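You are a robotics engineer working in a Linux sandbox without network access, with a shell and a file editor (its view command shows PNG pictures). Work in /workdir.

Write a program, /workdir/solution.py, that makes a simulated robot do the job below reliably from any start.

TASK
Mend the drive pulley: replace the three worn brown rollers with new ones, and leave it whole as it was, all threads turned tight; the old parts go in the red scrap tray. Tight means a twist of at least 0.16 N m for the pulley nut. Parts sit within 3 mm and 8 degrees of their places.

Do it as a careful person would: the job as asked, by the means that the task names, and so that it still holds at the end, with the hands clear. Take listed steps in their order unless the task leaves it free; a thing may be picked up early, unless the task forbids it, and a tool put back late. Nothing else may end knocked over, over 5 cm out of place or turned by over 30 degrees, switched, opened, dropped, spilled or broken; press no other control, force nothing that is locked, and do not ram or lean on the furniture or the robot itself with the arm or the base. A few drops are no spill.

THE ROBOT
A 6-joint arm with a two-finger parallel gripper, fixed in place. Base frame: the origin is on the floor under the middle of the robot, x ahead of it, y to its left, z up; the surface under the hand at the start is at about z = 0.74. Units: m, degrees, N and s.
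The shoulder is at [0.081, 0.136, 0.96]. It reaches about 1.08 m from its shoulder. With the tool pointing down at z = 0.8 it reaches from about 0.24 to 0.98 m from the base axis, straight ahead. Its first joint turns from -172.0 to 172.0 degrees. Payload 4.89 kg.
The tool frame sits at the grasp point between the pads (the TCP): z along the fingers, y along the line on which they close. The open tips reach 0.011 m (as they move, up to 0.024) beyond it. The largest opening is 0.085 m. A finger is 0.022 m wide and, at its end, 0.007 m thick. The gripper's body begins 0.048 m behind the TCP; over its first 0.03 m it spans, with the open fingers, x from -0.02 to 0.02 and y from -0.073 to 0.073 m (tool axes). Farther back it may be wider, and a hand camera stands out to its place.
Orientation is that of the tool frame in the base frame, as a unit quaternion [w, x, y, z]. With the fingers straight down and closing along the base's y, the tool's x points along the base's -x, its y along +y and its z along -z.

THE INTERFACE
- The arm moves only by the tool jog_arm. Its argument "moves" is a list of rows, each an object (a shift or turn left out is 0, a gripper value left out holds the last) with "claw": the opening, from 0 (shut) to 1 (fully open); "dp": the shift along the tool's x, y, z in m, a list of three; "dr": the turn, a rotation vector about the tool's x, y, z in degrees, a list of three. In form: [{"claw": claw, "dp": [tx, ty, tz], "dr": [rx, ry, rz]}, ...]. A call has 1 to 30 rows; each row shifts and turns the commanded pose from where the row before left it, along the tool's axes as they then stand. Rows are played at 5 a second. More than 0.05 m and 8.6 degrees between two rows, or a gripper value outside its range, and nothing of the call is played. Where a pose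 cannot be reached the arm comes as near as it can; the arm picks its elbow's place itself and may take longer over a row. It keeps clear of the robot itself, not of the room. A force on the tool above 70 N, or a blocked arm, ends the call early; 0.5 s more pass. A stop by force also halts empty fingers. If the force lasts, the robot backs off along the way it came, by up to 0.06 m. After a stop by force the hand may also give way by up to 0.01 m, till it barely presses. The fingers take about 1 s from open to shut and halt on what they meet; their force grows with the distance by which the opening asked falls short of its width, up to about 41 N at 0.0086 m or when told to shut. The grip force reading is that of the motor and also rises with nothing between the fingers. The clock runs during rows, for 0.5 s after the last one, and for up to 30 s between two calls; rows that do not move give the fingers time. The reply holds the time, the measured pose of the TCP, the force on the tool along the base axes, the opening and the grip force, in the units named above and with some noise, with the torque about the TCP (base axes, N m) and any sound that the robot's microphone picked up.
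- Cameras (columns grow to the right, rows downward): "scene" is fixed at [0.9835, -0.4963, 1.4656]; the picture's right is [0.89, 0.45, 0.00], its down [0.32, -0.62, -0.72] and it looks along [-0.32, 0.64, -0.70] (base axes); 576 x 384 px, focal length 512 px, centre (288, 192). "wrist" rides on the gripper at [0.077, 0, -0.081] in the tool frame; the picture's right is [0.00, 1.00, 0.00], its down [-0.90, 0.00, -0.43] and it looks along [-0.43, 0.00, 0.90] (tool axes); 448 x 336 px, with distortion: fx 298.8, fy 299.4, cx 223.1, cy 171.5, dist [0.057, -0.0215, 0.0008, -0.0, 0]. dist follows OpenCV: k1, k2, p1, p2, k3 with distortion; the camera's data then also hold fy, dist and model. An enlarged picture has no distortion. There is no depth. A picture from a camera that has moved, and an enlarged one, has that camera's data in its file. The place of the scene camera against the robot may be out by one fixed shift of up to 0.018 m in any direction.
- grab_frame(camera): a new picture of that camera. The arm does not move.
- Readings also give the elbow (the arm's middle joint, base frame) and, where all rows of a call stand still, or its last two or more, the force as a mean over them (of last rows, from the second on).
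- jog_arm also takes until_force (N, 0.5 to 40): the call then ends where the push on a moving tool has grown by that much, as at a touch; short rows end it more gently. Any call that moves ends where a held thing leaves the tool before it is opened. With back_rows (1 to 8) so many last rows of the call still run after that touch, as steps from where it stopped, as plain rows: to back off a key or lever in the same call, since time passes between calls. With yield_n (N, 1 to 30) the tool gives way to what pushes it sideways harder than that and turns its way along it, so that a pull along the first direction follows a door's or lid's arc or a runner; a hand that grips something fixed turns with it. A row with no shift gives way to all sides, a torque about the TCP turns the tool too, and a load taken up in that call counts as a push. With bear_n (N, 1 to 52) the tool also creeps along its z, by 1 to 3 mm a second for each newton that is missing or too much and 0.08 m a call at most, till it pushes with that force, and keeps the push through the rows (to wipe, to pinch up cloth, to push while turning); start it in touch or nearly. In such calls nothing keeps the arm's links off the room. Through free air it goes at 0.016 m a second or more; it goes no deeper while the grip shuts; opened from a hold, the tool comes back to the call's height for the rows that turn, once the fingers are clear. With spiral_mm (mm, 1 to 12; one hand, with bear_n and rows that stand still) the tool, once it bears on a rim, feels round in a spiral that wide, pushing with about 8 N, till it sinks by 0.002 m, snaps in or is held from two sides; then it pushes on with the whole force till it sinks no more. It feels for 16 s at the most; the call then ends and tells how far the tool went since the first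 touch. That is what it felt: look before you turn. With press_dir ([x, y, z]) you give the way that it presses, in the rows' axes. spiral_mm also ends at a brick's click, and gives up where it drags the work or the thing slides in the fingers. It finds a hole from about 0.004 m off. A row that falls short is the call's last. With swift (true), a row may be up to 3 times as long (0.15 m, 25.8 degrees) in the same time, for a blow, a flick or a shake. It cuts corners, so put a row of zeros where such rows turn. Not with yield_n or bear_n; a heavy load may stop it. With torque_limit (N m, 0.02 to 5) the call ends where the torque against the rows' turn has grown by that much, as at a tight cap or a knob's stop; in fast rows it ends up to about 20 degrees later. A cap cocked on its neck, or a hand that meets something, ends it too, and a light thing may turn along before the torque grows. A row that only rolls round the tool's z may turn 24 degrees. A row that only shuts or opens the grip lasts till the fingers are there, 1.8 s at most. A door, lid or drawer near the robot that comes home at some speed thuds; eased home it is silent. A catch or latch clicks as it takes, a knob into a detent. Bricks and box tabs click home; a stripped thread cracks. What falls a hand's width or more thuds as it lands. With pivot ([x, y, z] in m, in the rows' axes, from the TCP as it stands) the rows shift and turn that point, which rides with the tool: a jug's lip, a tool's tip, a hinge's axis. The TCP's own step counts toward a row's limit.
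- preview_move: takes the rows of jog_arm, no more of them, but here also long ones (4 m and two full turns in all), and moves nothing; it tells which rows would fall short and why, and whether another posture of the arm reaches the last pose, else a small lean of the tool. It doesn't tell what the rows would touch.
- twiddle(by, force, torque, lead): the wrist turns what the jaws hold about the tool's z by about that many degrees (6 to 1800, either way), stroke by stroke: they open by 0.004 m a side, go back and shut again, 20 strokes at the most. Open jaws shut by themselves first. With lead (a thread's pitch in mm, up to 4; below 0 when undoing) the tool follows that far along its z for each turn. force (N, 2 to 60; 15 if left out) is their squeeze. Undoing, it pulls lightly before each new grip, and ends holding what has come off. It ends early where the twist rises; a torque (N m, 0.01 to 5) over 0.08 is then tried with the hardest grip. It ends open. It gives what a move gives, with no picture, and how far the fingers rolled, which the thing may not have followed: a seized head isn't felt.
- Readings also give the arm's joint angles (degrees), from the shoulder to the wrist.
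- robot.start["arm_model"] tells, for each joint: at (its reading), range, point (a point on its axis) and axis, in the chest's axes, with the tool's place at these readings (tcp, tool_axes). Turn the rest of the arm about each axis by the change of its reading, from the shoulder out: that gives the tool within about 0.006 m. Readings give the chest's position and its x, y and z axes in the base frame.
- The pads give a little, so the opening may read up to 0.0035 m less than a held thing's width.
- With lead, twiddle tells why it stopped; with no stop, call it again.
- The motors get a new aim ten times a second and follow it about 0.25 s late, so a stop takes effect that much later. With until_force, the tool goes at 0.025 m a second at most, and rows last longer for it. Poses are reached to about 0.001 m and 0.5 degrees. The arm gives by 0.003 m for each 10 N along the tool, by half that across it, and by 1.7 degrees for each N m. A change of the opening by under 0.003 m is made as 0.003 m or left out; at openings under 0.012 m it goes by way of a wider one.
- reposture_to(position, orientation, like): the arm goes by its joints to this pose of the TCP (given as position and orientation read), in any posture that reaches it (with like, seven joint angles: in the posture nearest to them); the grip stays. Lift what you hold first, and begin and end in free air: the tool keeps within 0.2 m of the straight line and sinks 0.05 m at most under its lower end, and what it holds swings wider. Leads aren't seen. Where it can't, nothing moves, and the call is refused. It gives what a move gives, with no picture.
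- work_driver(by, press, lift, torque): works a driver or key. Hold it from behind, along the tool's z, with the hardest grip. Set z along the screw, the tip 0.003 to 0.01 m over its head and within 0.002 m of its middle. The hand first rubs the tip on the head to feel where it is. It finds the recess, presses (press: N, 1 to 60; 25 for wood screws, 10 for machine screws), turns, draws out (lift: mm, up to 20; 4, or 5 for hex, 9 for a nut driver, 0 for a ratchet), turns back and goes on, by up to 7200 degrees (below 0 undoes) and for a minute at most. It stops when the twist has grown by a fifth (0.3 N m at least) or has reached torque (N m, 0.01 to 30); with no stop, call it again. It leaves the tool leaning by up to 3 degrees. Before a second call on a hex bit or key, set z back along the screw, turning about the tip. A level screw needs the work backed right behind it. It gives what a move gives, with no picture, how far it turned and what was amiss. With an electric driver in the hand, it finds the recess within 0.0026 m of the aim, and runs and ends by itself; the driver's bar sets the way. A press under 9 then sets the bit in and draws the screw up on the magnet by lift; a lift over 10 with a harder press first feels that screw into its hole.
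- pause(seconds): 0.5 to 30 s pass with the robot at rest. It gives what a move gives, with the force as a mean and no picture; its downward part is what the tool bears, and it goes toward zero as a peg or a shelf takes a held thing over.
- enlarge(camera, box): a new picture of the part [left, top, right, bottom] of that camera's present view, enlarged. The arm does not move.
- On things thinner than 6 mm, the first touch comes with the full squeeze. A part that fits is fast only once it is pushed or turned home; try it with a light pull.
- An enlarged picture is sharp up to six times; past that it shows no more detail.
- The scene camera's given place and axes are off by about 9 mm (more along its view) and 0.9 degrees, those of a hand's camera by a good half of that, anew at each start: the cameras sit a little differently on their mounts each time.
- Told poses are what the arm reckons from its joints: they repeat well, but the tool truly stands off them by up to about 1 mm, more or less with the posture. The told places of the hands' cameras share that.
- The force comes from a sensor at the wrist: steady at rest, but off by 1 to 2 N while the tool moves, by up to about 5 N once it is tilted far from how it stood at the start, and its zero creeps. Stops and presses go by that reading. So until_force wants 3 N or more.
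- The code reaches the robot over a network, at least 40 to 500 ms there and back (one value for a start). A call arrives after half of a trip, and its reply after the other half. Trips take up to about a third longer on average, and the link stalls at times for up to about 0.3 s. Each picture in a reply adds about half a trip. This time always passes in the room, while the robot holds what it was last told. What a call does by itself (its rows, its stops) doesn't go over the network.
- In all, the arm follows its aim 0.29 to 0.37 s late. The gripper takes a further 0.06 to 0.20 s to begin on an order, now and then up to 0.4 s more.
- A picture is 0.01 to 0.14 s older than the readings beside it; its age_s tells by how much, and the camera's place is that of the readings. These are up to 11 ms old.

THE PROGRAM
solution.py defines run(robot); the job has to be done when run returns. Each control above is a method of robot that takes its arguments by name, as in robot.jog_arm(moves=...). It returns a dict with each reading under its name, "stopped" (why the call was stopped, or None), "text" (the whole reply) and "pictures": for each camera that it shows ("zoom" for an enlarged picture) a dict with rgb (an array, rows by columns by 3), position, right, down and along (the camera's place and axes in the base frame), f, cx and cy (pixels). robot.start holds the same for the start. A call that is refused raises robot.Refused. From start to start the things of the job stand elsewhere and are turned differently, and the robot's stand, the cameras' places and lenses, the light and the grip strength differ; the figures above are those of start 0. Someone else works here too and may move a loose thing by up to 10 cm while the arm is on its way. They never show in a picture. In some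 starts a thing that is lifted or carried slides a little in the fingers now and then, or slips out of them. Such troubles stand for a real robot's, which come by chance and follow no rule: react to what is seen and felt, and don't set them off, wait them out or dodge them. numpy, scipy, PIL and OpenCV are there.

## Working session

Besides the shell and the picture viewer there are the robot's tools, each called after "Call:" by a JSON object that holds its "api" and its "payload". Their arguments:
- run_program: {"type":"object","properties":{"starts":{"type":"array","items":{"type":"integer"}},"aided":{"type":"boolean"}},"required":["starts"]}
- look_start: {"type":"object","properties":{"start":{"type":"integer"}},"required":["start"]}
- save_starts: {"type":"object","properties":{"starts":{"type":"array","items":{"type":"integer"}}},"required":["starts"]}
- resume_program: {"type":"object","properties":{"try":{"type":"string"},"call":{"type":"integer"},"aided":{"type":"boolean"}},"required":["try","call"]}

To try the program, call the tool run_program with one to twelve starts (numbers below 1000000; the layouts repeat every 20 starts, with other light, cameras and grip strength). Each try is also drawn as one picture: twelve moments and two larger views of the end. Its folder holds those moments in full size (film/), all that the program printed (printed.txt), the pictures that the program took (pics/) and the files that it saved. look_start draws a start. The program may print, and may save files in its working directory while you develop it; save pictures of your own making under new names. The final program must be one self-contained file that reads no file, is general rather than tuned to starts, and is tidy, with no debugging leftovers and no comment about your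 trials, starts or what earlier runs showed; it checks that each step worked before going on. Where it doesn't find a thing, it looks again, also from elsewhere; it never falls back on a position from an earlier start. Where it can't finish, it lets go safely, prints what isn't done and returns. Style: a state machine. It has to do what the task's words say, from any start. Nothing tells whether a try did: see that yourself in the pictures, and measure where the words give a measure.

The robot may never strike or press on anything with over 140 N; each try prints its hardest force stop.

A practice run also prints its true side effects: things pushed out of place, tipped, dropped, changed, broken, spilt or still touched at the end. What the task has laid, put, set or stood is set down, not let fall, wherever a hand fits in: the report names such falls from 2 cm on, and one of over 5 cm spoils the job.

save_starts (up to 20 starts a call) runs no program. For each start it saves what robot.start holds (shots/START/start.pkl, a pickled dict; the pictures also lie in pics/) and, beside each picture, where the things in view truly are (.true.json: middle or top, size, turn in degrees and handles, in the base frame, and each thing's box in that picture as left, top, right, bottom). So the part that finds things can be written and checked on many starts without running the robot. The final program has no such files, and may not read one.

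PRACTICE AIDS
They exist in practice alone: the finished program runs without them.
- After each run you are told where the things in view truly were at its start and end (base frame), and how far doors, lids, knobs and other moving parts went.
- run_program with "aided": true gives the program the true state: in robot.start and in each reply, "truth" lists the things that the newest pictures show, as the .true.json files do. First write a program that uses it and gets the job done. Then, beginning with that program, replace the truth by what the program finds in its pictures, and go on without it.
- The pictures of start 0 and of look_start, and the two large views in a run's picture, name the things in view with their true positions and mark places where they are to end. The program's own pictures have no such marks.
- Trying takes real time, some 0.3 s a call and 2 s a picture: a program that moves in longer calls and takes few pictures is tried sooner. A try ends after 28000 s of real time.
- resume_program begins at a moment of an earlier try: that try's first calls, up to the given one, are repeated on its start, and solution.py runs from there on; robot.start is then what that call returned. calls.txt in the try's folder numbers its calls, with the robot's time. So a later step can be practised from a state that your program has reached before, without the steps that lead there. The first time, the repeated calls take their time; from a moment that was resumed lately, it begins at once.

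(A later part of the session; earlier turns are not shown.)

```bash
cd /workdir && awk '/^4[0-9][0-9]s c2[2-9]/{p=1} p{print}' runs/026_start106/log.txt | cut -c1-190 | head -190
```

```text
402s c229 GRASP ramp plate to the pulley w 36.4 z 798.7 roll -7 F -0.2 T 0.03
      c230 t404.5 jog5 p[722.8 -314.0 780.3] j7 -5.9 F[-0.3 -0.3 -0.1] Tz 0.03 w 36.4 
      c231 t406.6 jog7 p[722.4 -314.7 765.5] j7 -6.5 F[0.0 -0.2 1.7] Tz 0.03 w 36.7 
    feel left None off[-0.2 -0.3 1.1] F 1.7
      c232 t408.8 jog1 p[722.6 -314.7 766.5] j7 -6.5 F[0.3 0.7 4.9] Tz 0.08 w 28.1 
409s c232 CARRY ramp plate to the pulley w 28.1 z 766.5 roll -6 F 4.9 T 0.08
      c233 t410.3 jog5 p[722.7 -314.2 867.9] j7 -6.4 F[-0.3 -0.2 -0.8] Tz 0.0 w 5.6 stopped in row 5: the held thing left the tool; the commanded pose is now the measured one
      c234 t411.2 jog1 p[722.7 -314.2 867.9] j7 -6.4 F[0.0 -0.3 -0.8] Tz 0.0 w 0.0 
411s c234 AFTER_SLIP ramp plate to the pulley w 0.0 z 867.9 roll -6 F -0.8 T 0.0
411s c234 LOCATE ramp plate to the pulley w 0.0 z 867.9 roll -6 F -0.8 T 0.0
      c235 t413.6 jog8 p[754.6 -332.0 935.8] j7 -6.1 F[-0.8 0.1 -0.6] Tz 0.0 w 85.2 
    s236 ramp plate cov 0.86 at[720.9 -313.9 747.5] d[-0.2 0.3 -0.0] yaw 59.9 axis[-0.00 0.00 1.00] err[1.9 -0.9 0.5] yaw -60 tilt 0
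414s c236 APPROACH ramp plate to the pulley w 85.2 z 935.8 roll -6 F -0.6 T 0.0
      c237 t417.6 jog9 p[721.3 -314.5 799.7] j7 -6.0 F[0.1 0.0 -0.3] Tz 0.05 w 37.6 
    s238 ramp plate cov 0.95 at[721.6 -314.1 743.0] d[0.7 -0.3 -4.5] yaw 59.8 axis[-0.00 0.01 1.00] err[2.6 -1.1 -4.0] yaw -60 tilt 0
    joint at[721.7 -314.3 742.8] yaw 59.9 axis[-0.00 0.00 1.00] err[2.7 -1.3 -4.2] yaw -60 tilt 0 cov[0.98 0.95]
418s c238 GRASP ramp plate to the pulley w 37.6 z 799.7 roll -6 F -0.3 T 0.05
      c239 t419.9 jog5 p[721.6 -313.8 780.2] j7 -6.0 F[-0.4 -0.3 -0.1] Tz 0.03 w 37.6 
      c240 t422.0 jog7 p[722.0 -314.3 765.4] j7 -5.5 F[-1.1 0.6 2.3] Tz 0.05 w 37.6 
    feel left None off[0.3 -0.0 0.9] F 2.3
      c241 t423.6 jog1 p[722.0 -314.5 766.3] j7 -5.5 F[-0.6 -1.0 3.4] Tz -0.04 w 28.1 
424s c241 CARRY ramp plate to the pulley w 28.1 z 766.3 roll -5 F 3.4 T -0.04
      c242 t425.3 jog5 p[721.4 -314.8 877.4] j7 -5.5 F[-0.2 -0.3 -3.0] Tz 0.01 w 28.1 
      c243 t428.9 jog14 p[646.2 -521.0 870.6] j7 8.1 F[0.0 -0.2 -2.0] Tz 0.03 w 28.1 
429s c243 ALIGN ramp plate to the pulley w 28.1 z 870.6 roll 8 F -2.0 T 0.03
    s244 ramp plate cov 0.93 at[645.8 -520.7 847.1] d[-0.1 -0.2 0.0] yaw 30.9 axis[0.00 -0.01 1.00] err[1.8 -2.7 -4.9] yaw -89 tilt 0
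    s244 ramp plate cov 0.93 at[645.8 -520.6 847.2] d[-0.1 -0.2 0.1] yaw 30.9 axis[0.00 -0.01 1.00] err[1.8 -2.6 -4.8] yaw -89 tilt 0
    s244 ramp plate cov 0.93 at[645.8 -520.6 847.2] d[-1.3 1.9 3.0] yaw 30.9 axis[0.00 -0.01 1.00] err[1.8 -2.6 -4.8] yaw -89 tilt 0
    s244 ramp plate cov 0.93 at[645.8 -520.7 847.1] d[-2.5 3.9 6.0] yaw 30.9 axis[0.00 -0.01 1.00] err[1.8 -2.7 -4.9] yaw -89 tilt 0
429s c244 FIT_IN ramp plate to the pulley w 28.1 z 870.6 roll 8 F -2.0 T 0.03
      c245 t435.0 jog7 p[646.2 -521.6 844.4] j7 8.6 F[1.6 -3.3 -0.3] Tz 0.01 w 28.1 
      c246 t436.9 jog13 p[646.3 -521.6 834.3] j7 8.6 F[2.6 -4.4 -3.6] Tz 0.01 w 28.1 stopped in row 6: the force on the tool changed by as much as was asked; the commanded pose now lies on t
    feel left 7.0 off[0.9 -1.3 7.0] F -3.6
      c247 t437.9 jog1 p[646.1 -521.5 839.6] j7 8.6 F[4.5 -8.3 -4.9] Tz -0.01 w 28.1 
      c248 t439.2 jog12 p[646.1 -521.5 839.9] j7 8.7 F[0.2 -1.3 -3.3] Tz -0.01 w 28.1 stopped in row 4: the force on the tool changed by as much as was asked; the commanded pose now lies on 
    feel left 12.6 off[-0.1 -1.7 12.6] F -3.3
      c249 t440.2 jog1 p[646.4 -521.5 845.6] j7 8.7 F[-0.3 -0.6 -2.5] Tz -0.01 w 28.1 
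      c250 t441.5 jog13 p[646.2 -521.7 845.8] j7 8.7 F[3.5 -0.7 -3.2] Tz 0.01 w 28.1 stopped in row 4: the force on the tool changed by as much as was asked; the commanded pose now lies on t
    feel left 18.5 off[1.6 -1.0 18.5] F -3.2
      c251 t442.4 jog1 p[645.9 -521.6 850.9] j7 8.7 F[5.2 -5.1 -4.1] Tz -0.01 w 28.1 
      c252 t443.8 jog14 p[645.9 -521.6 851.1] j7 8.2 F[0.3 -0.3 -3.1] Tz 0.0 w 28.1 stopped in row 3: the force on the tool changed by as much as was asked; the commanded pose now lies on th
    feel left 23.8 off[1.0 -2.1 23.8] F -3.1
      c253 t444.7 jog1 p[645.9 -521.5 856.7] j7 8.2 F[0.0 -0.2 -3.0] Tz 0.02 w 28.1 
      c254 t446.2 jog4 p[645.9 -521.7 844.6] j7 8.2 F[2.1 -0.7 -0.4] Tz 0.04 w 28.1 
      c255 t449.6 jog13 p[646.1 -521.9 822.8] j7 8.7 F[0.7 -2.3 4.4] Tz 0.03 w 28.1 
    feel left None off[0.3 -0.8 -4.5] F 4.4
      c256 t450.5 jog1 p[646.3 -521.9 825.2] j7 8.7 F[1.8 -3.8 -3.3] Tz 0.05 w 28.1 
      c257 t451.6 jog5 p[646.2 -521.8 825.4] j7 8.8 F[0.4 -0.6 -3.1] Tz 0.03 w 28.1 stopped in row 2: the force on the tool changed by as much as was asked; the commanded pose now lies on th
    feel left -1.9 off[1.7 -3.1 -1.9] F -3.1
452s c257 RELEASE ramp plate to the pulley w 28.1 z 825.4 roll 9 F -3.1 T 0.03
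      c258 t452.7 jog1 p[646.2 -521.8 825.5] j7 8.8 F[-0.7 0.3 -0.3] Tz 0.02 w 37.2 
      c259 t454.0 jog3 p[645.7 -521.6 860.6] j7 8.8 F[-0.3 0.0 -0.5] Tz 0.03 w 37.2 
    s260 ramp plate cov 0.77 at[644.6 -519.5 803.8] d[-1.4 2.2 -0.0] yaw 30.0 axis[0.02 -0.01 1.00] err[0.6 -0.5 -0.2] yaw -90 tilt 0
454s c260 LOCATE spacer ring to the pulley w 37.2 z 860.6 roll 9 F -0.5 T 0.03
      c261 t456.9 jog9 p[619.2 -700.5 875.5] j7 8.9 F[-0.4 0.3 -0.7] Tz 0.0 w 84.8 
    s262 spacer ring cov 0.97 at[602.3 -659.7 746.1] d[-0.1 -0.1 0.0] yaw 29.9 axis[0.01 0.03 1.00] err[0.3 -1.7 0.1] yaw -91 tilt 0
457s c262 APPROACH spacer ring to the pulley w 84.8 z 875.5 roll 9 F -0.7 T 0.0
      c263 t459.4 jog6 p[602.1 -659.4 796.7] j7 0.3 F[0.1 0.5 -0.1] Tz 0.03 w 33.7 
    s264 spacer ring cov 0.99 at[603.0 -659.7 742.1] d[0.7 -0.0 -4.0] yaw 30.1 axis[-0.01 0.03 1.00] err[1.0 -1.7 -3.9] yaw -91 tilt 0
    joint at[603.2 -660.0 741.6] yaw 29.9 axis[-0.01 0.03 1.00] err[1.2 -2.0 -4.4] yaw -91 tilt 0 cov[0.74 0.99]
459s c264 GRASP spacer ring to the pulley w 33.7 z 796.7 roll 0 F -0.1 T 0.03
      c265 t461.8 jog5 p[603.2 -660.6 778.1] j7 0.4 F[-0.1 -0.2 -0.1] Tz 0.01 w 33.7 
      c266 t464.1 jog8 p[603.5 -659.5 763.4] j7 0.9 F[-0.8 0.6 2.3] Tz 0.02 w 33.7 
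    feel left None off[0.3 0.5 1.3] F 2.3
      c267 t465.8 jog1 p[603.4 -659.9 764.3] j7 0.9 F[-0.9 0.6 4.3] Tz 0.0 w 21.9 
466s c267 CARRY spacer ring to the pulley w 21.9 z 764.3 roll 1 F 4.3 T 0.0
      c268 t467.6 jog5 p[603.3 -659.9 875.7] j7 0.9 F[-0.2 -0.1 -0.9] Tz -0.02 w 21.9 
      c269 t470.5 jog11 p[644.5 -521.1 872.1] j7 8.3 F[-0.6 0.4 -0.2] Tz 0.04 w 21.9 
470s c269 ALIGN spacer ring to the pulley w 21.9 z 872.1 roll 8 F -0.2 T 0.04
    s270 spacer ring cov 0.93 at[644.3 -520.8 849.4] d[0.1 -0.4 0.0] yaw 30.3 axis[-0.00 -0.00 1.00] err[1.3 -2.8 -4.6] yaw -90 tilt 2
    s270 spacer ring cov 0.93 at[644.3 -520.8 849.4] d[-0.2 0.1 -0.0] yaw 30.3 axis[-0.00 0.00 1.00] err[1.3 -2.8 -4.6] yaw -90 tilt 2
    s270 spacer ring cov 0.98 at[644.5 -521.3 848.4] d[-0.8 1.1 2.0] yaw 30.3 axis[0.00 -0.00 1.00] err[1.5 -3.3 -5.6] yaw -90 tilt 2
    s270 spacer ring cov 0.98 at[644.7 -521.5 848.1] d[-1.3 3.1 4.8] yaw 30.4 axis[0.02 -0.05 1.00] err[1.7 -3.5 -5.9] yaw -90 tilt 2
470s c270 FIT_IN spacer ring to the pulley w 21.9 z 872.1 roll 8 F -0.2 T 0.04
      c271 t473.0 jog5 p[645.0 -519.5 858.4] j7 8.4 F[-0.8 1.1 2.9] Tz 0.03 w 21.9 
      c272 t474.4 jog13 p[645.0 -519.4 857.9] j7 8.5 F[-0.5 0.1 -0.2] Tz 0.03 w 21.9 stopped in row 4: the force on the tool changed by as much as was asked; the commanded pose now lies on t
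    feel left 17.1 off[0.0 0.4 17.1] F -0.2
      c273 t475.3 jog1 p[644.8 -520.1 864.0] j7 8.5 F[-0.3 0.1 -1.0] Tz -0.01 w 21.9 
      c274 t476.9 jog14 p[646.5 -518.9 857.2] j7 8.6 F[-0.2 0.6 0.4] Tz 0.03 w 21.9 stopped in row 5: the force on the tool changed by as much as was asked; the commanded pose now lies on th
    feel left 16.4 off[0.7 0.4 16.4] F 0.4
      c275 t477.8 jog1 p[646.3 -518.9 863.2] j7 8.6 F[-0.6 0.2 -0.5] Tz -0.02 w 21.9 
      c276 t479.3 jog14 p[644.0 -520.2 857.4] j7 8.4 F[-0.5 0.4 0.7] Tz 0.03 w 21.9 stopped in row 4: the force on the tool changed by as much as was asked; the commanded pose now lies on th
    feel left 16.6 off[-0.2 0.0 16.6] F 0.7
      c277 t480.3 jog1 p[643.7 -519.8 863.0] j7 8.4 F[-0.5 -0.1 -1.2] Tz -0.02 w 21.9 
      c278 t481.8 jog14 p[645.0 -519.8 857.4] j7 8.5 F[-0.5 -0.1 0.1] Tz 0.02 w 21.9 stopped in row 4: the force on the tool changed by as much as was asked; the commanded pose now lies on t
    feel left 16.6 off[0.5 -0.8 16.6] F 0.1
      c279 t482.7 jog1 p[644.8 -519.4 863.2] j7 8.5 F[-0.4 0.3 -1.1] Tz -0.01 w 21.9 
      c280 t484.5 jog14 p[646.4 -521.8 851.4] j7 8.4 F[1.4 -3.2 -0.8] Tz 0.01 w 21.9 stopped in row 6: the force on the tool changed by as much as was asked; the commanded pose now lies on t
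    feel left 10.6 off[1.0 -1.2 10.6] F -0.8
      c281 t485.4 jog1 p[645.9 -520.6 857.3] j7 8.4 F[0.3 0.0 -0.8] Tz 0.01 w 21.9 
      c282 t486.8 jog13 p[643.8 -518.6 856.9] j7 8.4 F[-0.2 0.3 -0.7] Tz 0.03 w 21.9 stopped in row 4: the force on the tool changed by as much as was asked; the commanded pose now lies on t
    feel left 16.1 off[-0.3 -0.4 16.1] F -0.7
      c283 t487.7 jog1 p[643.6 -518.8 863.2] j7 8.5 F[-0.4 0.1 -1.0] Tz 0.01 w 21.9 
      c284 t490.2 jog14 p[647.0 -522.4 844.4] j7 8.4 F[2.8 -3.9 -1.4] Tz 0.02 w 21.9 stopped in row 9: the force on the tool changed by as much as was asked; the commanded pose now lies on t
    feel left 3.6 off[1.1 -1.1 3.6] F -1.4
      c285 t491.1 jog1 p[646.4 -521.7 850.7] j7 8.4 F[1.5 -3.1 -1.3] Tz 0.02 w 21.9 
491s c285 SET_ASIDE spacer ring to the pulley w 21.9 z 850.7 roll 8 F -1.3 T 0.02
491s c285 CARRY spacer ring to the pulley w 21.9 z 850.7 roll 8 F -1.3 T 0.02
      c286 t492.3 jog2 p[646.0 -520.5 878.6] j7 8.4 F[-0.5 -0.1 -1.1] Tz 0.01 w 21.9 
      c287 t495.6 jog13 p[603.4 -657.6 797.5] j7 0.5 F[-0.4 0.6 0.1] Tz 0.0 w 21.9 
496s c287 SET_DOWN spacer ring to the pulley w 21.9 z 797.5 roll 1 F 0.1 T 0.0
      c288 t497.2 jog4 p[602.1 -657.0 786.6] j7 0.4 F[-0.6 0.0 0.2] Tz 0.03 w 21.9 
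      c289 t500.7 jog14 p[603.1 -657.3 765.2] j7 0.6 F[-0.5 0.0 0.2] Tz 0.03 w 21.9 stopped in row 14: the force on the tool changed by as much as was asked; the commanded pose now lies on t
    feel left -4.9 off[0.4 -0.1 -4.9] F 0.2
501s c289 RELEASE spacer ring to the pulley w 21.9 z 765.2 roll 1 F 0.2 T 0.03
      c290 t501.8 jog1 p[603.1 -657.3 765.2] j7 0.6 F[-0.6 0.2 -0.3] Tz 0.02 w 30.8 
      c291 t503.1 jog3 p[603.0 -657.0 795.4] j7 0.6 F[-0.2 0.1 -1.0] Tz 0.01 w 30.8 
503s c291 LOCATE spacer ring to the pulley w 30.8 z 795.4 roll 1 F -1.0 T 0.01
      c292 t504.2 jog2 p[603.0 -656.7 876.0] j7 0.6 F[-0.5 -0.2 -0.7] Tz -0.01 w 30.8 
      c293 t506.4 jog4 p[626.4 -698.1 876.1] j7 0.5 F[-0.8 0.3 -0.3] Tz 0.02 w 84.8 
    s294 spacer ring cov 1.00 at[603.0 -658.1 741.6] d[0.3 -0.3 -0.0] yaw 30.3 axis[-0.01 0.03 1.00] err[1.0 -3.1 -4.4] yaw -91 tilt 0
506s c294 APPROACH spacer ring to the pulley w 84.8 z 876.1 roll 0 F -0.3 T 0.02
      c295 t509.1 jog7 p[602.7 -657.7 792.2] j7 0.1 F[-0.6 0.1 -0.2] Tz 0.01 w 34.0 
    s296 spacer ring cov 0.99 at[602.9 -657.2 741.7] d[-0.1 0.9 0.2] yaw 30.1 axis[-0.01 0.03 1.00] err[0.9 -2.2 -4.3] yaw -91 tilt 0
    joint at[603.2 -658.1 739.9] yaw 30.3 axis[-0.02 0.01 1.00] err[1.2 -3.1 -6.1] yaw -91 tilt 0 cov[0.95 0.99]
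509s c296 GRASP spacer ring to the pulley w 34.0 z 792.2 roll 0 F -0.2 T 0.01
      c297 t511.8 jog5 p[603.5 -658.7 776.2] j7 0.5 F[-0.5 0.2 0.5] Tz 0.03 w 34.0 
      c298 t514.1 jog7 p[603.2 -657.5 763.5] j7 0.1 F[0.3 -0.1 0.3] Tz 0.02 w 34.0 stopped in row 7: the force on the tool changed by as much as was asked; the commanded pose now lies on the
    feel left 3.1 off[-0.0 0.6 3.1] F 0.3
      c299 t515.6 jog1 p[603.3 -657.6 764.3] j7 0.1 F[0.3 0.2 2.1] Tz 0.02 w 21.9 
516s c299 CARRY spacer ring to the pulley w 21.9 z 764.3 roll 0 F 2.1 T 0.02
      c300 t517.4 jog5 p[603.3 -658.3 876.9] j7 0.0 F[-0.5 -0.1 -0.8] Tz -0.01 w 21.9 
      c301 t520.4 jog11 p[645.0 -520.4 874.1] j7 8.6 F[-0.1 -0.1 -0.4] Tz 0.01 w 21.9 
520s c301 ALIGN spacer ring to the pulley w 21.9 z 874.1 roll 9 F -0.4 T 0.01
    s302 spacer ring cov 0.97 at[645.1 -520.7 849.7] d[0.1 -0.5 0.1] yaw 29.7 axis[-0.00 -0.00 1.00] err[2.1 -3.7 -6.3] yaw -91 tilt 1
    s302 spacer ring cov 1.00 at[644.8 -520.3 850.5] d[-0.4 0.4 0.8] yaw 29.6 axis[-0.00 0.00 1.00] err[1.8 -3.3 -5.5] yaw -91 tilt 1
    s302 spacer ring cov 0.98 at[645.0 -520.5 850.3] d[-1.0 2.5 3.6] yaw 29.7 axis[0.03 -0.05 1.00] err[2.0 -3.5 -5.7] yaw -91 tilt 1
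    s302 spacer ring cov 0.60 at[647.0 -524.2 842.8] d[-0.3 0.1 -0.9] yaw 29.7 axis[0.01 -0.03 1.00] err[4.0 -7.2 -13.2] yaw -91 tilt 1
520s c302 FIT_IN spacer ring to the pulley w 21.9 z 874.1 roll 9 F -0.4 T 0.01
      c303 t522.9 jog5 p[645.4 -519.6 858.6] j7 8.6 F[0.0 0.5 2.5] Tz 0.02 w 21.9 
      c304 t524.2 jog13 p[645.2 -519.4 858.4] j7 8.8 F[0.1 0.2 0.2] Tz 0.02 w 21.9 stopped in row 3: the force on the tool changed by as much as was asked; the commanded pose now lies on the
    feel left 16.9 off[0.2 0.2 16.9] F 0.2
      c305 t525.1 jog1 p[645.5 -519.5 864.3] j7 8.8 F[0.0 0.6 -1.2] Tz 0.0 w 21.9 
      c306 t526.6 jog14 p[645.6 -519.3 858.1] j7 8.2 F[-0.4 0.3 0.2] Tz 0.03 w 21.9 stopped in row 4: the force on the tool changed by as much as was asked; the commanded pose now lies on th
    feel left 16.6 off[-0.2 -0.1 16.6] F 0.2
      c307 t527.6 jog1 p[645.6 -519.1 864.5] j7 8.2 F[-0.7 0.5 -0.9] Tz -0.02 w 21.9 
      c308 t529.2 jog14 p[644.0 -520.7 858.0] j7 8.5 F[-1.1 0.8 0.0] Tz 0.03 w 21.9 stopped in row 5: the force on the tool changed by as much as was asked; the commanded pose now lies on th
    feel left 16.5 off[-0.2 -0.6 16.5] F 0.0
      c309 t530.1 jog1 p[644.0 -520.4 864.2] j7 8.5 F[-0.3 0.5 -0.9] Tz -0.02 w 21.9 
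      c310 t531.6 jog14 p[644.4 -518.7 858.0] j7 8.7 F[-0.3 0.2 0.5] Tz 0.04 w 21.9 stopped in row 4: the force on the tool changed by as much as was asked; the commanded pose now lies on th
    feel left 16.5 off[-0.1 0.1 16.5] F 0.5
      c311 t532.5 jog1 p[644.2 -518.9 864.0] j7 8.7 F[-0.6 0.4 -1.0] Tz 0.0 w 21.9 
      c312 t534.2 jog14 p[646.2 -521.1 856.5] j7 8.6 F[0.5 -1.5 0.1] Tz -0.02 w 21.9 stopped in row 5: the force on the tool changed by as much as was asked; the commanded pose now lies on t
    feel left 15.0 off[0.8 -0.7 15.0] F 0.1
      c313 t535.1 jog1 p[645.9 -520.6 862.1] j7 8.6 F[-1.1 0.4 -0.7] Tz 0.0 w 21.9 
      c314 t536.6 jog13 p[644.1 -518.1 857.7] j7 8.6 F[-0.2 0.4 1.0] Tz 0.0 w 21.9 stopped in row 4: the force on the tool changed by as much as was asked; the commanded pose now lies on the
    feel left 16.2 off[0.0 -0.0 16.2] F 1.0
      c315 t537.5 jog1 p[644.1 -518.1 863.9] j7 8.6 F[-0.4 0.2 -0.9] Tz -0.01 w 21.9 
      c316 t541.0 jog14 p[646.9 -522.1 835.5] j7 8.2 F[1.4 -2.7 2.8] Tz 0.02 w 21.9 
    feel left None off[1.0 -0.9 -6.0] F 2.8
      c317 t542.0 jog1 p[646.8 -522.2 839.5] j7 8.2 F[1.9 -3.0 -2.0] Tz 0.02 w 21.9 
542s c317 SET_ASIDE spacer ring to the pulley w 21.9 z 839.5 roll 8 F -2.0 T 0.02
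542s c317 CARRY spacer ring to the pulley w 21.9 z 839.5 roll 8 F -2.0 T 0.02
      c318 t543.1 jog2 p[645.5 -521.5 877.9] j7 8.1 F[-0.2 0.1 -0.5] Tz -0.01 w 21.9 
      c319 t546.5 jog13 p[602.6 -656.6 799.1] j7 0.6 F[-0.8 0.6 -0.4] Tz 0.03 w 21.9 
546s c319 SET_DOWN spacer ring to the pulley w 21.9 z 799.1 roll 1 F -0.4 T 0.03
      c320 t548.0 jog4 p[603.3 -658.0 786.9] j7 0.6 F[-0.6 0.7 -0.2] Tz 0.01 w 21.9 
      c321 t551.5 jog14 p[603.0 -656.7 764.7] j7 0.6 F[-0.5 0.8 0.7] Tz 0.04 w 21.9 stopped in row 14: the force on the tool changed by as much as was asked; the commanded pose now lies on t
    feel left -5.9 off[0.2 0.7 -5.9] F 0.7
552s c321 RELEASE spacer ring to the pulley w 21.9 z 764.7 roll 1 F 0.7 T 0.04
      c322 t552.6 jog1 p[603.0 -656.6 764.7] j7 0.6 F[-0.2 0.6 -0.1] Tz 0.02 w 30.8 
      c323 t553.9 jog3 p[601.9 -657.1 794.2] j7 0.6 F[-0.4 0.5 -1.1] Tz 0.0 w 30.8 
554s c323 LOCATE spacer ring to the pulley w 30.8 z 794.2 roll 1 F -1.1 T 0.0
      c324 t555.1 jog2 p[602.5 -656.9 876.9] j7 0.6 F[-0.7 0.5 -0.4] Tz 0.02 w 30.8 
      c325 t556.6 jog4 p[625.8 -696.7 875.3] j7 0.7 F[-0.8 0.6 -0.1] Tz 0.0 w 85.2 
    s326 spacer ring cov 0.97 at[602.3 -656.8 740.4] d[0.3 0.0 -0.0] yaw 29.6 axis[-0.01 0.01 1.00] err[1.3 -2.8 -5.6] yaw -92 tilt 0
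557s c326 APPROACH spacer ring to the pulley w 85.2 z 875.3 roll 1 F -0.1 T 0.0
      c327 t559.7 jog7 p[601.8 -657.3 791.3] j7 0.6 F[-0.3 0.7 0.0] Tz 0.01 w 33.7 
    s328 spacer ring cov 1.00 at[602.3 -656.3 741.4] d[0.1 0.4 1.0] yaw 29.5 axis[-0.01 0.03 1.00] err[1.3 -2.3 -4.6] yaw -92 tilt 0
    joint at[602.4 -656.4 741.2] yaw 29.6 axis[0.00 0.01 1.00] err[1.4 -2.4 -4.8] yaw -92 tilt 0 cov[0.95 1.00]
560s c328 GRASP spacer ring to the pulley w 33.7 z 791.3 roll 1 F 0.0 T 0.01
      c329 t562.3 jog4 p[602.2 -656.5 778.2] j7 1.2 F[-0.5 0.6 0.0] Tz 0.01 w 33.7 
      c330 t564.9 jog8 p[602.9 -656.1 763.3] j7 1.2 F[-0.3 0.4 0.6] Tz 0.03 w 33.7 stopped in row 8: the force on the tool changed by as much as was asked; the commanded pose now lies on the
    feel left 1.5 off[0.5 0.3 1.5] F 0.6
      c331 t566.4 jog1 p[603.0 -656.1 764.3] j7 1.2 F[0.3 0.5 2.4] Tz 0.02 w 21.9 
566s c331 CARRY spacer ring to the pulley w 21.9 z 764.3 roll 1 F 2.4 T 0.02
      c332 t568.1 jog5 p[602.7 -655.9 877.5] j7 1.2 F[0.0 0.5 -1.1] Tz -0.01 w 21.9 
      c333 t570.9 jog10 p[644.3 -520.2 871.0] j7 8.1 F[-0.2 0.6 0.0] Tz 0.01 w 21.9 
571s c333 ALIGN spacer ring to the pulley w 21.9 z 871.0 roll 8 F 0.0 T 0.01
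    s334 spacer ring cov 0.98 at[644.1 -520.0 847.9] d[-0.1 -0.1 -0.0] yaw 30.5 axis[-0.00 -0.00 1.00] err[1.1 -3.0 -5.1] yaw -91 tilt 1
    s334 spacer ring cov 0.92 at[644.0 -519.8 848.3] d[-0.2 0.1 0.4] yaw 30.5 axis[-0.01 0.02 1.00] err[1.0 -2.8 -4.7] yaw -91 tilt 1
    s334 spacer ring cov 0.95 at[644.4 -520.5 847.2] d[-0.6 1.7 2.2] yaw 30.5 axis[0.02 -0.04 1.00] err[1.4 -3.5 -5.8] yaw -91 tilt 1
    s334 spacer ring cov 0.77 at[645.5 -521.6 844.9] d[-0.3 2.1 3.0] yaw 30.5 axis[-0.01 0.02 1.00] err[2.5 -4.6 -8.1] yaw -91 tilt 1
571s c334 FIT_IN spacer ring to the pulley w 21.9 z 871.0 roll 8 F 0.0 T 0.01
      c335 t573.5 jog4 p[645.6 -521.1 857.7] j7 8.1 F[0.6 -1.0 1.6] Tz 0.01 w 21.9 
      c336 t574.8 jog13 p[645.9 -520.8 857.7] j7 8.7 F[1.0 -1.5 0.6] Tz 0.0 w 21.9 stopped in row 4: the force on the tool changed by as much as was asked; the commanded pose now lies on the
    feel left 17.5 off[0.6 -0.5 17.5] F 0.6
      c337 t575.8 jog1 p[645.2 -519.2 862.3] j7 8.7 F[-0.6 0.5 -1.0] Tz -0.02 w 21.9 
      c338 t577.4 jog14 p[646.5 -521.2 857.1] j7 8.8 F[-0.3 0.3 -0.1] Tz 0.0 w 21.9 stopped in row 5: the force on the tool changed by as much as was asked; the commanded pose now lies on th
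    feel left 16.9 off[0.4 -1.4 16.9] F -0.1
```

```bash
cd /workdir && head -75 runs/026_start106/log.txt | cut -c1-200; grep -h "joint.*fix" runs/026_*/log.txt | cut -c1-170
```

```text
0s c0 FIND_PULLEY pulley nut to the mat w 85.2 z 1032.1 roll -84 F 0.0 T 0.0
      c2 t3.7 jog11 p[614.1 -462.7 1060.0] j7 0.1 F[-0.5 -0.2 0.2] Tz -0.01 w 85.2 
      c4 t5.3 jog3 p[609.5 -484.8 1059.8] j7 -0.3 F[-0.3 -0.4 -0.3] Tz 0.0 w 85.2 
    s5 drive pulley cov 0.78 at[643.5 -526.0 803.4] d[-1.0 -0.1 -0.3] yaw 30.4 axis[0.03 -0.02 1.00] err[-1.5 -6.0 -0.6] yaw -90 tilt 0
5s c5 SURVEY pulley nut to the mat w 85.2 z 1059.8 roll -0 F -0.3 T 0.0
      c6 t9.0 jog8 p[658.3 -524.0 1060.0] j7 120.0 F[-0.8 0.5 -0.4] Tz 0.03 w 85.2 
      c8 t11.2 jog6 p[646.9 -526.6 899.4] j7 120.2 F[-0.3 -0.4 0.6] Tz 0.01 w 85.2 
      c10 t14.8 jog13 p[642.3 -529.3 901.0] j7 -120.0 F[-0.2 0.3 0.3] Tz 0.01 w 85.2 
      c12 t16.9 jog6 p[638.1 -539.3 1060.0] j7 -120.0 F[-0.1 0.3 -0.4] Tz 0.01 w 85.2 
      c14 t19.5 jog8 p[634.0 -514.1 1060.4] j7 0.2 F[-0.3 -0.4 -0.2] Tz 0.02 w 85.2 
      c16 t21.7 jog6 p[641.8 -523.2 899.7] j7 0.2 F[-0.2 0.3 0.4] Tz 0.04 w 85.2 
    s9 drive pulley cov 0.73 at[640.2 -516.4 798.4] d[-1.9 -0.2 -5.3] yaw 30.3 axis[-0.03 0.00 1.00] 
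    s11 drive pulley cov 0.70 at[651.2 -517.4 798.8] d[-2.8 0.8 -4.9] yaw 30.2 axis[0.01 0.02 1.00] 
    s17 drive pulley cov 0.75 at[644.6 -526.6 798.3] d[1.0 -3.0 -5.4] yaw 30.2 axis[0.02 -0.02 1.00] err[-0.4 -6.6 -5.7] yaw -90 tilt 0
    s7 drive pulley cov 0.82 at[641.6 -515.6 803.3] d[-0.3 0.7 -0.4] yaw 31.6 axis[0.03 0.00 1.00] 
    s13 drive pulley cov 0.85 at[651.3 -519.0 802.7] d[-0.6 -0.4 -1.0] yaw 31.6 axis[-0.01 -0.03 1.00] 
    s15 drive pulley cov 0.85 at[642.9 -525.7 803.1] d[-0.6 0.3 -0.6] yaw 31.9 axis[-0.02 0.03 1.00] 
    joint at[645.0 -520.1 803.7] yaw 30.5 axis[0.00 0.00 1.00] err[0.0 -0.1 -0.3] yaw -90 tilt 0 fix[3.72 -1.34 -8.44][0.12 0.25 0.04]
      c18 t30.2 jog1 p[645.3 -520.3 882.4] j7 -0.1 F[-0.2 -0.1 -0.4] Tz 0.01 w 0.0 
      c19 t33.2 jog16 p[645.0 -520.1 860.1] j7 -0.1 F[-0.3 -0.2 0.6] Tz 0.02 w 0.0 stopped in row 12: the force on the tool changed by as much as was asked; the commanded pose now lies on the r
    feel left 0.1 off[-0.0 -0.0 0.1] F 0.6
      c20 t34.1 jog1 p[644.5 -520.1 885.2] j7 0.0 F[0.0 0.1 -0.5] Tz -0.01 w 0.0 
    joint at[645.0 -520.1 803.8] yaw 30.5 axis[0.00 0.00 1.00] err[0.0 -0.1 -0.2] yaw -90 tilt 0 fix[3.67 -1.28 -8.59][0.12 0.26 0.03]
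    s17 pulley nut cov 0.97 at[645.5 -520.1 829.6] d[0.0 -0.3 -0.0] yaw 31.1 axis[0.00 0.00 1.00] 
34s c20 LOCATE pulley nut to the mat w 0.0 z 885.2 roll -0 F -0.5 T -0.01
34s c20 APPROACH pulley nut to the mat w 0.0 z 885.2 roll -0 F -0.5 T -0.01
      c21 t38.2 jog8 p[646.5 -520.4 880.8] j7 127.5 F[-0.5 0.0 0.2] Tz 0.03 w 32.0 
    s22 pulley nut cov 0.74 at[645.1 -519.7 829.6] d[-0.5 0.4 -0.0] yaw 29.7 axis[0.00 -0.00 1.00] err[0.1 0.3 0.6] yaw -90 tilt 0
38s c22 GRASP pulley nut to the mat w 32.0 z 880.8 roll 127 F 0.2 T 0.03
      c23 t40.1 jog4 p[645.4 -520.3 866.7] j7 129.2 F[0.4 0.0 -0.1] Tz 0.03 w 32.0 
      c24 t42.3 jog7 p[645.6 -519.6 850.7] j7 128.6 F[0.1 0.4 0.7] Tz 0.03 w 32.0 
    feel left None off[0.1 0.5 -0.2] F 0.7
      c25 t43.6 jog1 p[645.7 -519.6 850.8] j7 128.5 F[0.9 -0.4 0.3] Tz 0.04 w 18.9 
44s c25 UNSCREW pulley nut to the mat w 18.9 z 850.8 roll 129 F 0.3 T 0.04
      c26 t47.0 jog13 p[645.7 -520.4 851.8] j7 -166.2 F[-1.3 -3.1 -0.9] Tz 0.02 w 18.9 
      c27 t48.2 jog2 p[645.7 -520.5 851.8] j7 -166.2 F[-0.3 -0.4 -5.4] Tz 0.05 w 18.9 
      c28 t49.1 jog1 p[645.7 -520.5 851.8] j7 -166.2 F[-1.4 -2.3 -4.4] Tz 0.05 w 18.9 
      c29 t50.8 jog1 p[645.7 -520.5 851.8] j7 -166.2 F[-0.1 -0.3 -0.2] Tz 0.04 w 32.0 
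      c30 t54.4 jog14 p[645.7 -520.2 852.1] j7 134.5 F[-0.4 0.4 -0.2] Tz -0.01 w 32.0 
      c31 t55.9 jog1 p[645.8 -519.9 852.2] j7 134.4 F[-0.1 1.7 -0.3] Tz 0.0 w 18.9 
56s c31 UNSCREW pulley nut to the mat w 18.9 z 852.2 roll 134 F -0.3 T 0.0
      c32 t59.5 jog14 p[645.5 -520.0 853.1] j7 -166.4 F[-0.2 -0.1 0.0] Tz -0.04 w 18.9 
      c33 t60.6 jog2 p[645.5 -520.0 853.2] j7 -166.4 F[-0.5 -0.1 -5.4] Tz 0.0 w 18.9 
      c34 t61.5 jog1 p[645.5 -520.0 853.2] j7 -166.4 F[-0.8 0.7 -1.5] Tz -0.01 w 18.9 
      c35 t62.8 jog1 p[645.5 -520.0 853.2] j7 -166.4 F[-0.6 0.1 -0.5] Tz -0.01 w 32.0 
      c36 t66.4 jog14 p[645.4 -520.0 853.0] j7 133.6 F[-0.5 0.3 0.1] Tz 0.01 w 32.0 
      c37 t67.9 jog1 p[645.3 -519.6 853.1] j7 133.6 F[-1.1 1.4 0.1] Tz 0.0 w 18.9 
68s c37 UNSCREW pulley nut to the mat w 18.9 z 853.1 roll 134 F 0.1 T 0.0
      c38 t72.3 jog14 p[645.3 -519.6 854.1] j7 -166.3 F[-0.3 0.0 -3.4] Tz 0.01 w 18.9 
      c39 t73.5 jog2 p[645.3 -519.6 854.1] j7 -166.2 F[-0.4 -0.1 -9.0] Tz 0.0 w 18.9 
      c40 t74.4 jog1 p[645.3 -519.6 854.1] j7 -166.2 F[-1.3 0.9 -5.0] Tz 0.01 w 18.9 
      c41 t77.0 jog1 p[645.4 -519.6 853.0] j7 -166.2 F[-0.1 0.2 -0.4] Tz 0.02 w 32.0 
      c42 t80.8 jog14 p[645.5 -519.6 856.4] j7 133.3 F[-0.4 0.2 0.0] Tz 0.02 w 32.0 
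      c43 t82.1 jog1 p[645.5 -519.6 856.5] j7 133.4 F[-0.7 0.3 -0.2] Tz 0.0 w 19.2 
82s c43 UNSCREW pulley nut to the mat w 19.2 z 856.5 roll 133 F -0.2 T 0.0
      c44 t85.6 jog14 p[645.4 -520.0 857.5] j7 -166.2 F[-0.1 0.1 -0.6] Tz -0.02 w 18.9 
      c45 t86.7 jog2 p[645.4 -520.0 857.5] j7 -166.2 F[-0.2 0.0 -5.3] Tz 0.01 w 18.9 
      c46 t87.7 jog1 p[645.4 -520.0 857.5] j7 -166.2 F[-1.2 0.9 -1.2] Tz 0.01 w 18.9 
      c47 t88.8 jog1 p[645.4 -520.0 857.5] j7 -166.2 F[-0.4 0.5 -0.4] Tz 0.0 w 32.0 
      c48 t92.4 jog14 p[645.4 -520.0 855.0] j7 133.9 F[0.1 0.6 0.2] Tz -0.01 w 32.0 
      c49 t93.9 jog1 p[645.4 -519.9 854.9] j7 133.7 F[-0.2 1.0 0.5] Tz 0.01 w 18.9 
94s c49 UNSCREW pulley nut to the mat w 18.9 z 854.9 roll 134 F 0.5 T 0.01
      c50 t97.5 jog14 p[645.3 -519.8 855.8] j7 -166.0 F[-0.9 0.4 -0.3] Tz -0.01 w 18.9 
      c51 t98.6 jog2 p[645.3 -519.8 855.8] j7 -165.9 F[-0.7 0.1 -5.5] Tz 0.04 w 18.9 
      c52 t99.5 jog1 p[645.3 -519.8 855.8] j7 -165.9 F[-1.2 0.8 -3.5] Tz 0.03 w 18.9 
      c53 t100.6 jog1 p[645.4 -519.7 856.6] j7 -165.9 F[-0.6 0.7 -0.4] Tz 0.02 w 32.0 
      c54 t104.2 jog14 p[645.2 -519.8 856.4] j7 134.3 F[-0.6 0.2 0.2] Tz 0.0 w 32.0 
      c55 t105.7 jog1 p[645.3 -519.6 856.7] j7 134.2 F[-0.4 1.0 -0.2] Tz 0.01 w 18.9 
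106s c55 UNSCREW pulley nut to the mat w 18.9 z 856.7 roll 134 F -0.2 T 0.01
      c56 t109.2 jog14 p[645.3 -519.8 857.8] j7 -165.9 F[-0.6 0.6 -0.1] Tz -0.01 w 18.9 
      c57 t110.4 jog2 p[645.3 -519.8 857.8] j7 -165.9 F[-0.5 0.1 -5.3] Tz 0.02 w 18.9 
      c58 t111.3 jog1 p[645.3 -519.8 857.8] j7 -165.9 F[-1.1 0.8 -1.8] Tz 0.01 w 18.9 
      c59 t112.6 jog1 p[645.3 -519.8 857.8] j7 -165.9 F[-0.7 0.2 -0.3] Tz -0.01 w 32.0 
      c60 t116.2 jog14 p[645.4 -519.8 857.9] j7 134.0 F[-0.1 0.2 0.0] Tz -0.03 w 32.0 
      c61 t117.7 jog1 p[645.2 -519.7 857.8] j7 133.9 F[-0.2 0.1 0.5] Tz -0.02 w 19.2 
    joint at[647.2 53.1 803.7] yaw -45.7 axis[-0.00 -0.00 1.00] err[0.2 0.1 -0.3] yaw -45 tilt 0 fix[-4.68 -1.43 11.31][0.05 0.15 -0.02]
    joint at[647.2 53.1 803.6] yaw -45.7 axis[-0.00 -0.00 1.00] err[0.2 0.1 -0.4] yaw -45 tilt 0 fix[-4.68 -1.46 11.39][0.05 0.15 -0.02]
    joint at[645.1 -519.7 803.7] yaw 30.9 axis[0.00 -0.00 1.00] err[0.1 0.3 -0.3] yaw -90 tilt 0 fix[-2.84 -1.51 -6.33][-0.05 -0.37 -0.25]
    joint at[645.1 -519.7 803.1] yaw 30.9 axis[0.00 -0.00 1.00] err[0.1 0.3 -0.9] yaw -90 tilt 0 fix[-2.85 -1.76 -5.79][-0.05 -0.37 -0.25]
    joint at[545.2 -569.9 803.7] yaw 29.8 axis[0.00 -0.00 1.00] err[0.2 0.1 -0.3] yaw -90 tilt 0 fix[-2.68 -2.33 8.33][-0.23 -0.25 -0.12]
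    joint at[545.2 -569.9 803.5] yaw 29.8 axis[0.00 -0.00 1.00] err[0.2 0.1 -0.5] yaw -90 tilt 0 fix[-2.66 -2.42 8.50][-0.23 -0.25 -0.10]
    joint at[495.4 -420.1 803.7] yaw 30.6 axis[0.00 0.00 1.00] err[0.4 -0.1 -0.3] yaw -90 tilt 0 fix[-2.16 2.34 2.77][0.01 0.55 0.31]
    joint at[495.4 -420.1 804.1] yaw 30.6 axis[0.00 0.00 1.00] err[0.4 -0.1 0.1] yaw -90 tilt 0 fix[-2.15 2.52 2.40][0.01 0.54 0.31]
    joint at[645.2 -570.8 803.7] yaw 30.1 axis[-0.00 0.00 1.00] err[0.2 -0.8 -0.3] yaw -90 tilt 0 fix[4.63 -3.30 -8.86][0.41 -0.05 -0.14]
    joint at[645.2 -570.7 804.2] yaw 30.1 axis[-0.00 -0.00 1.00] err[0.2 -0.7 0.2] yaw -90 tilt 0 fix[4.65 -3.13 -9.73][0.41 -0.05 -0.12]
    joint at[545.0 -369.9 803.7] yaw 30.2 axis[0.00 -0.00 1.00] err[0.0 0.1 -0.3] yaw -90 tilt 0 fix[-1.73 -2.21 7.32][-0.05 0.00 -0.06]
    joint at[545.0 -369.9 803.7] yaw 30.2 axis[0.00 -0.00 1.00] err[0.0 0.1 -0.3] yaw -90 tilt 0 fix[-1.74 -2.21 7.31][-0.05 0.00 -0.06]
    joint at[645.0 -520.1 803.7] yaw 30.5 axis[0.00 0.00 1.00] err[0.0 -0.1 -0.3] yaw -90 tilt 0 fix[3.72 -1.34 -8.44][0.12 0.25 0.04]
    joint at[645.0 -520.1 803.8] yaw 30.5 axis[0.00 0.00 1.00] err[0.0 -0.1 -0.2] yaw -90 tilt 0 fix[3.67 -1.28 -8.59][0.12 0.26 0.03]
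    joint at[545.4 -519.5 803.7] yaw 29.6 axis[0.00 0.00 1.00] err[0.4 0.5 -0.3] yaw -90 tilt 0 fix[-3.10 3.59 6.09][0.06 -0.01 0.21]
    joint at[545.4 -519.5 803.7] yaw 29.6 axis[0.00 0.00 1.00] err[0.4 0.5 -0.3] yaw -90 tilt 0 fix[-3.11 3.61 6.08][0.06 -0.00 0.21]
    joint at[494.9 -570.1 803.7] yaw 29.9 axis[0.00 0.00 1.00] err[-0.1 -0.1 -0.3] yaw -90 tilt 0 fix[0.10 -2.06 -3.61][-0.55 -0.28 -0.10]
    joint at[494.9 -570.1 803.8] yaw 29.9 axis[0.00 0.00 1.00] err[-0.1 -0.1 -0.2] yaw -90 tilt 0 fix[0.12 -2.00 -3.74][-0.55 -0.29 -0.12]
    joint at[644.9 -469.9 803.7] yaw 30.1 axis[0.00 -0.00 1.00] err[-0.1 0.1 -0.3] yaw -90 tilt 0 fix[-1.47 -2.10 2.71][0.10 0.06 -0.10]
    joint at[644.9 -469.9 803.4] yaw 30.1 axis[0.00 -0.00 1.00] err[-0.1 0.1 -0.6] yaw -90 tilt 0 fix[-1.48 -2.22 2.97][0.10 0.06 -0.10]
```

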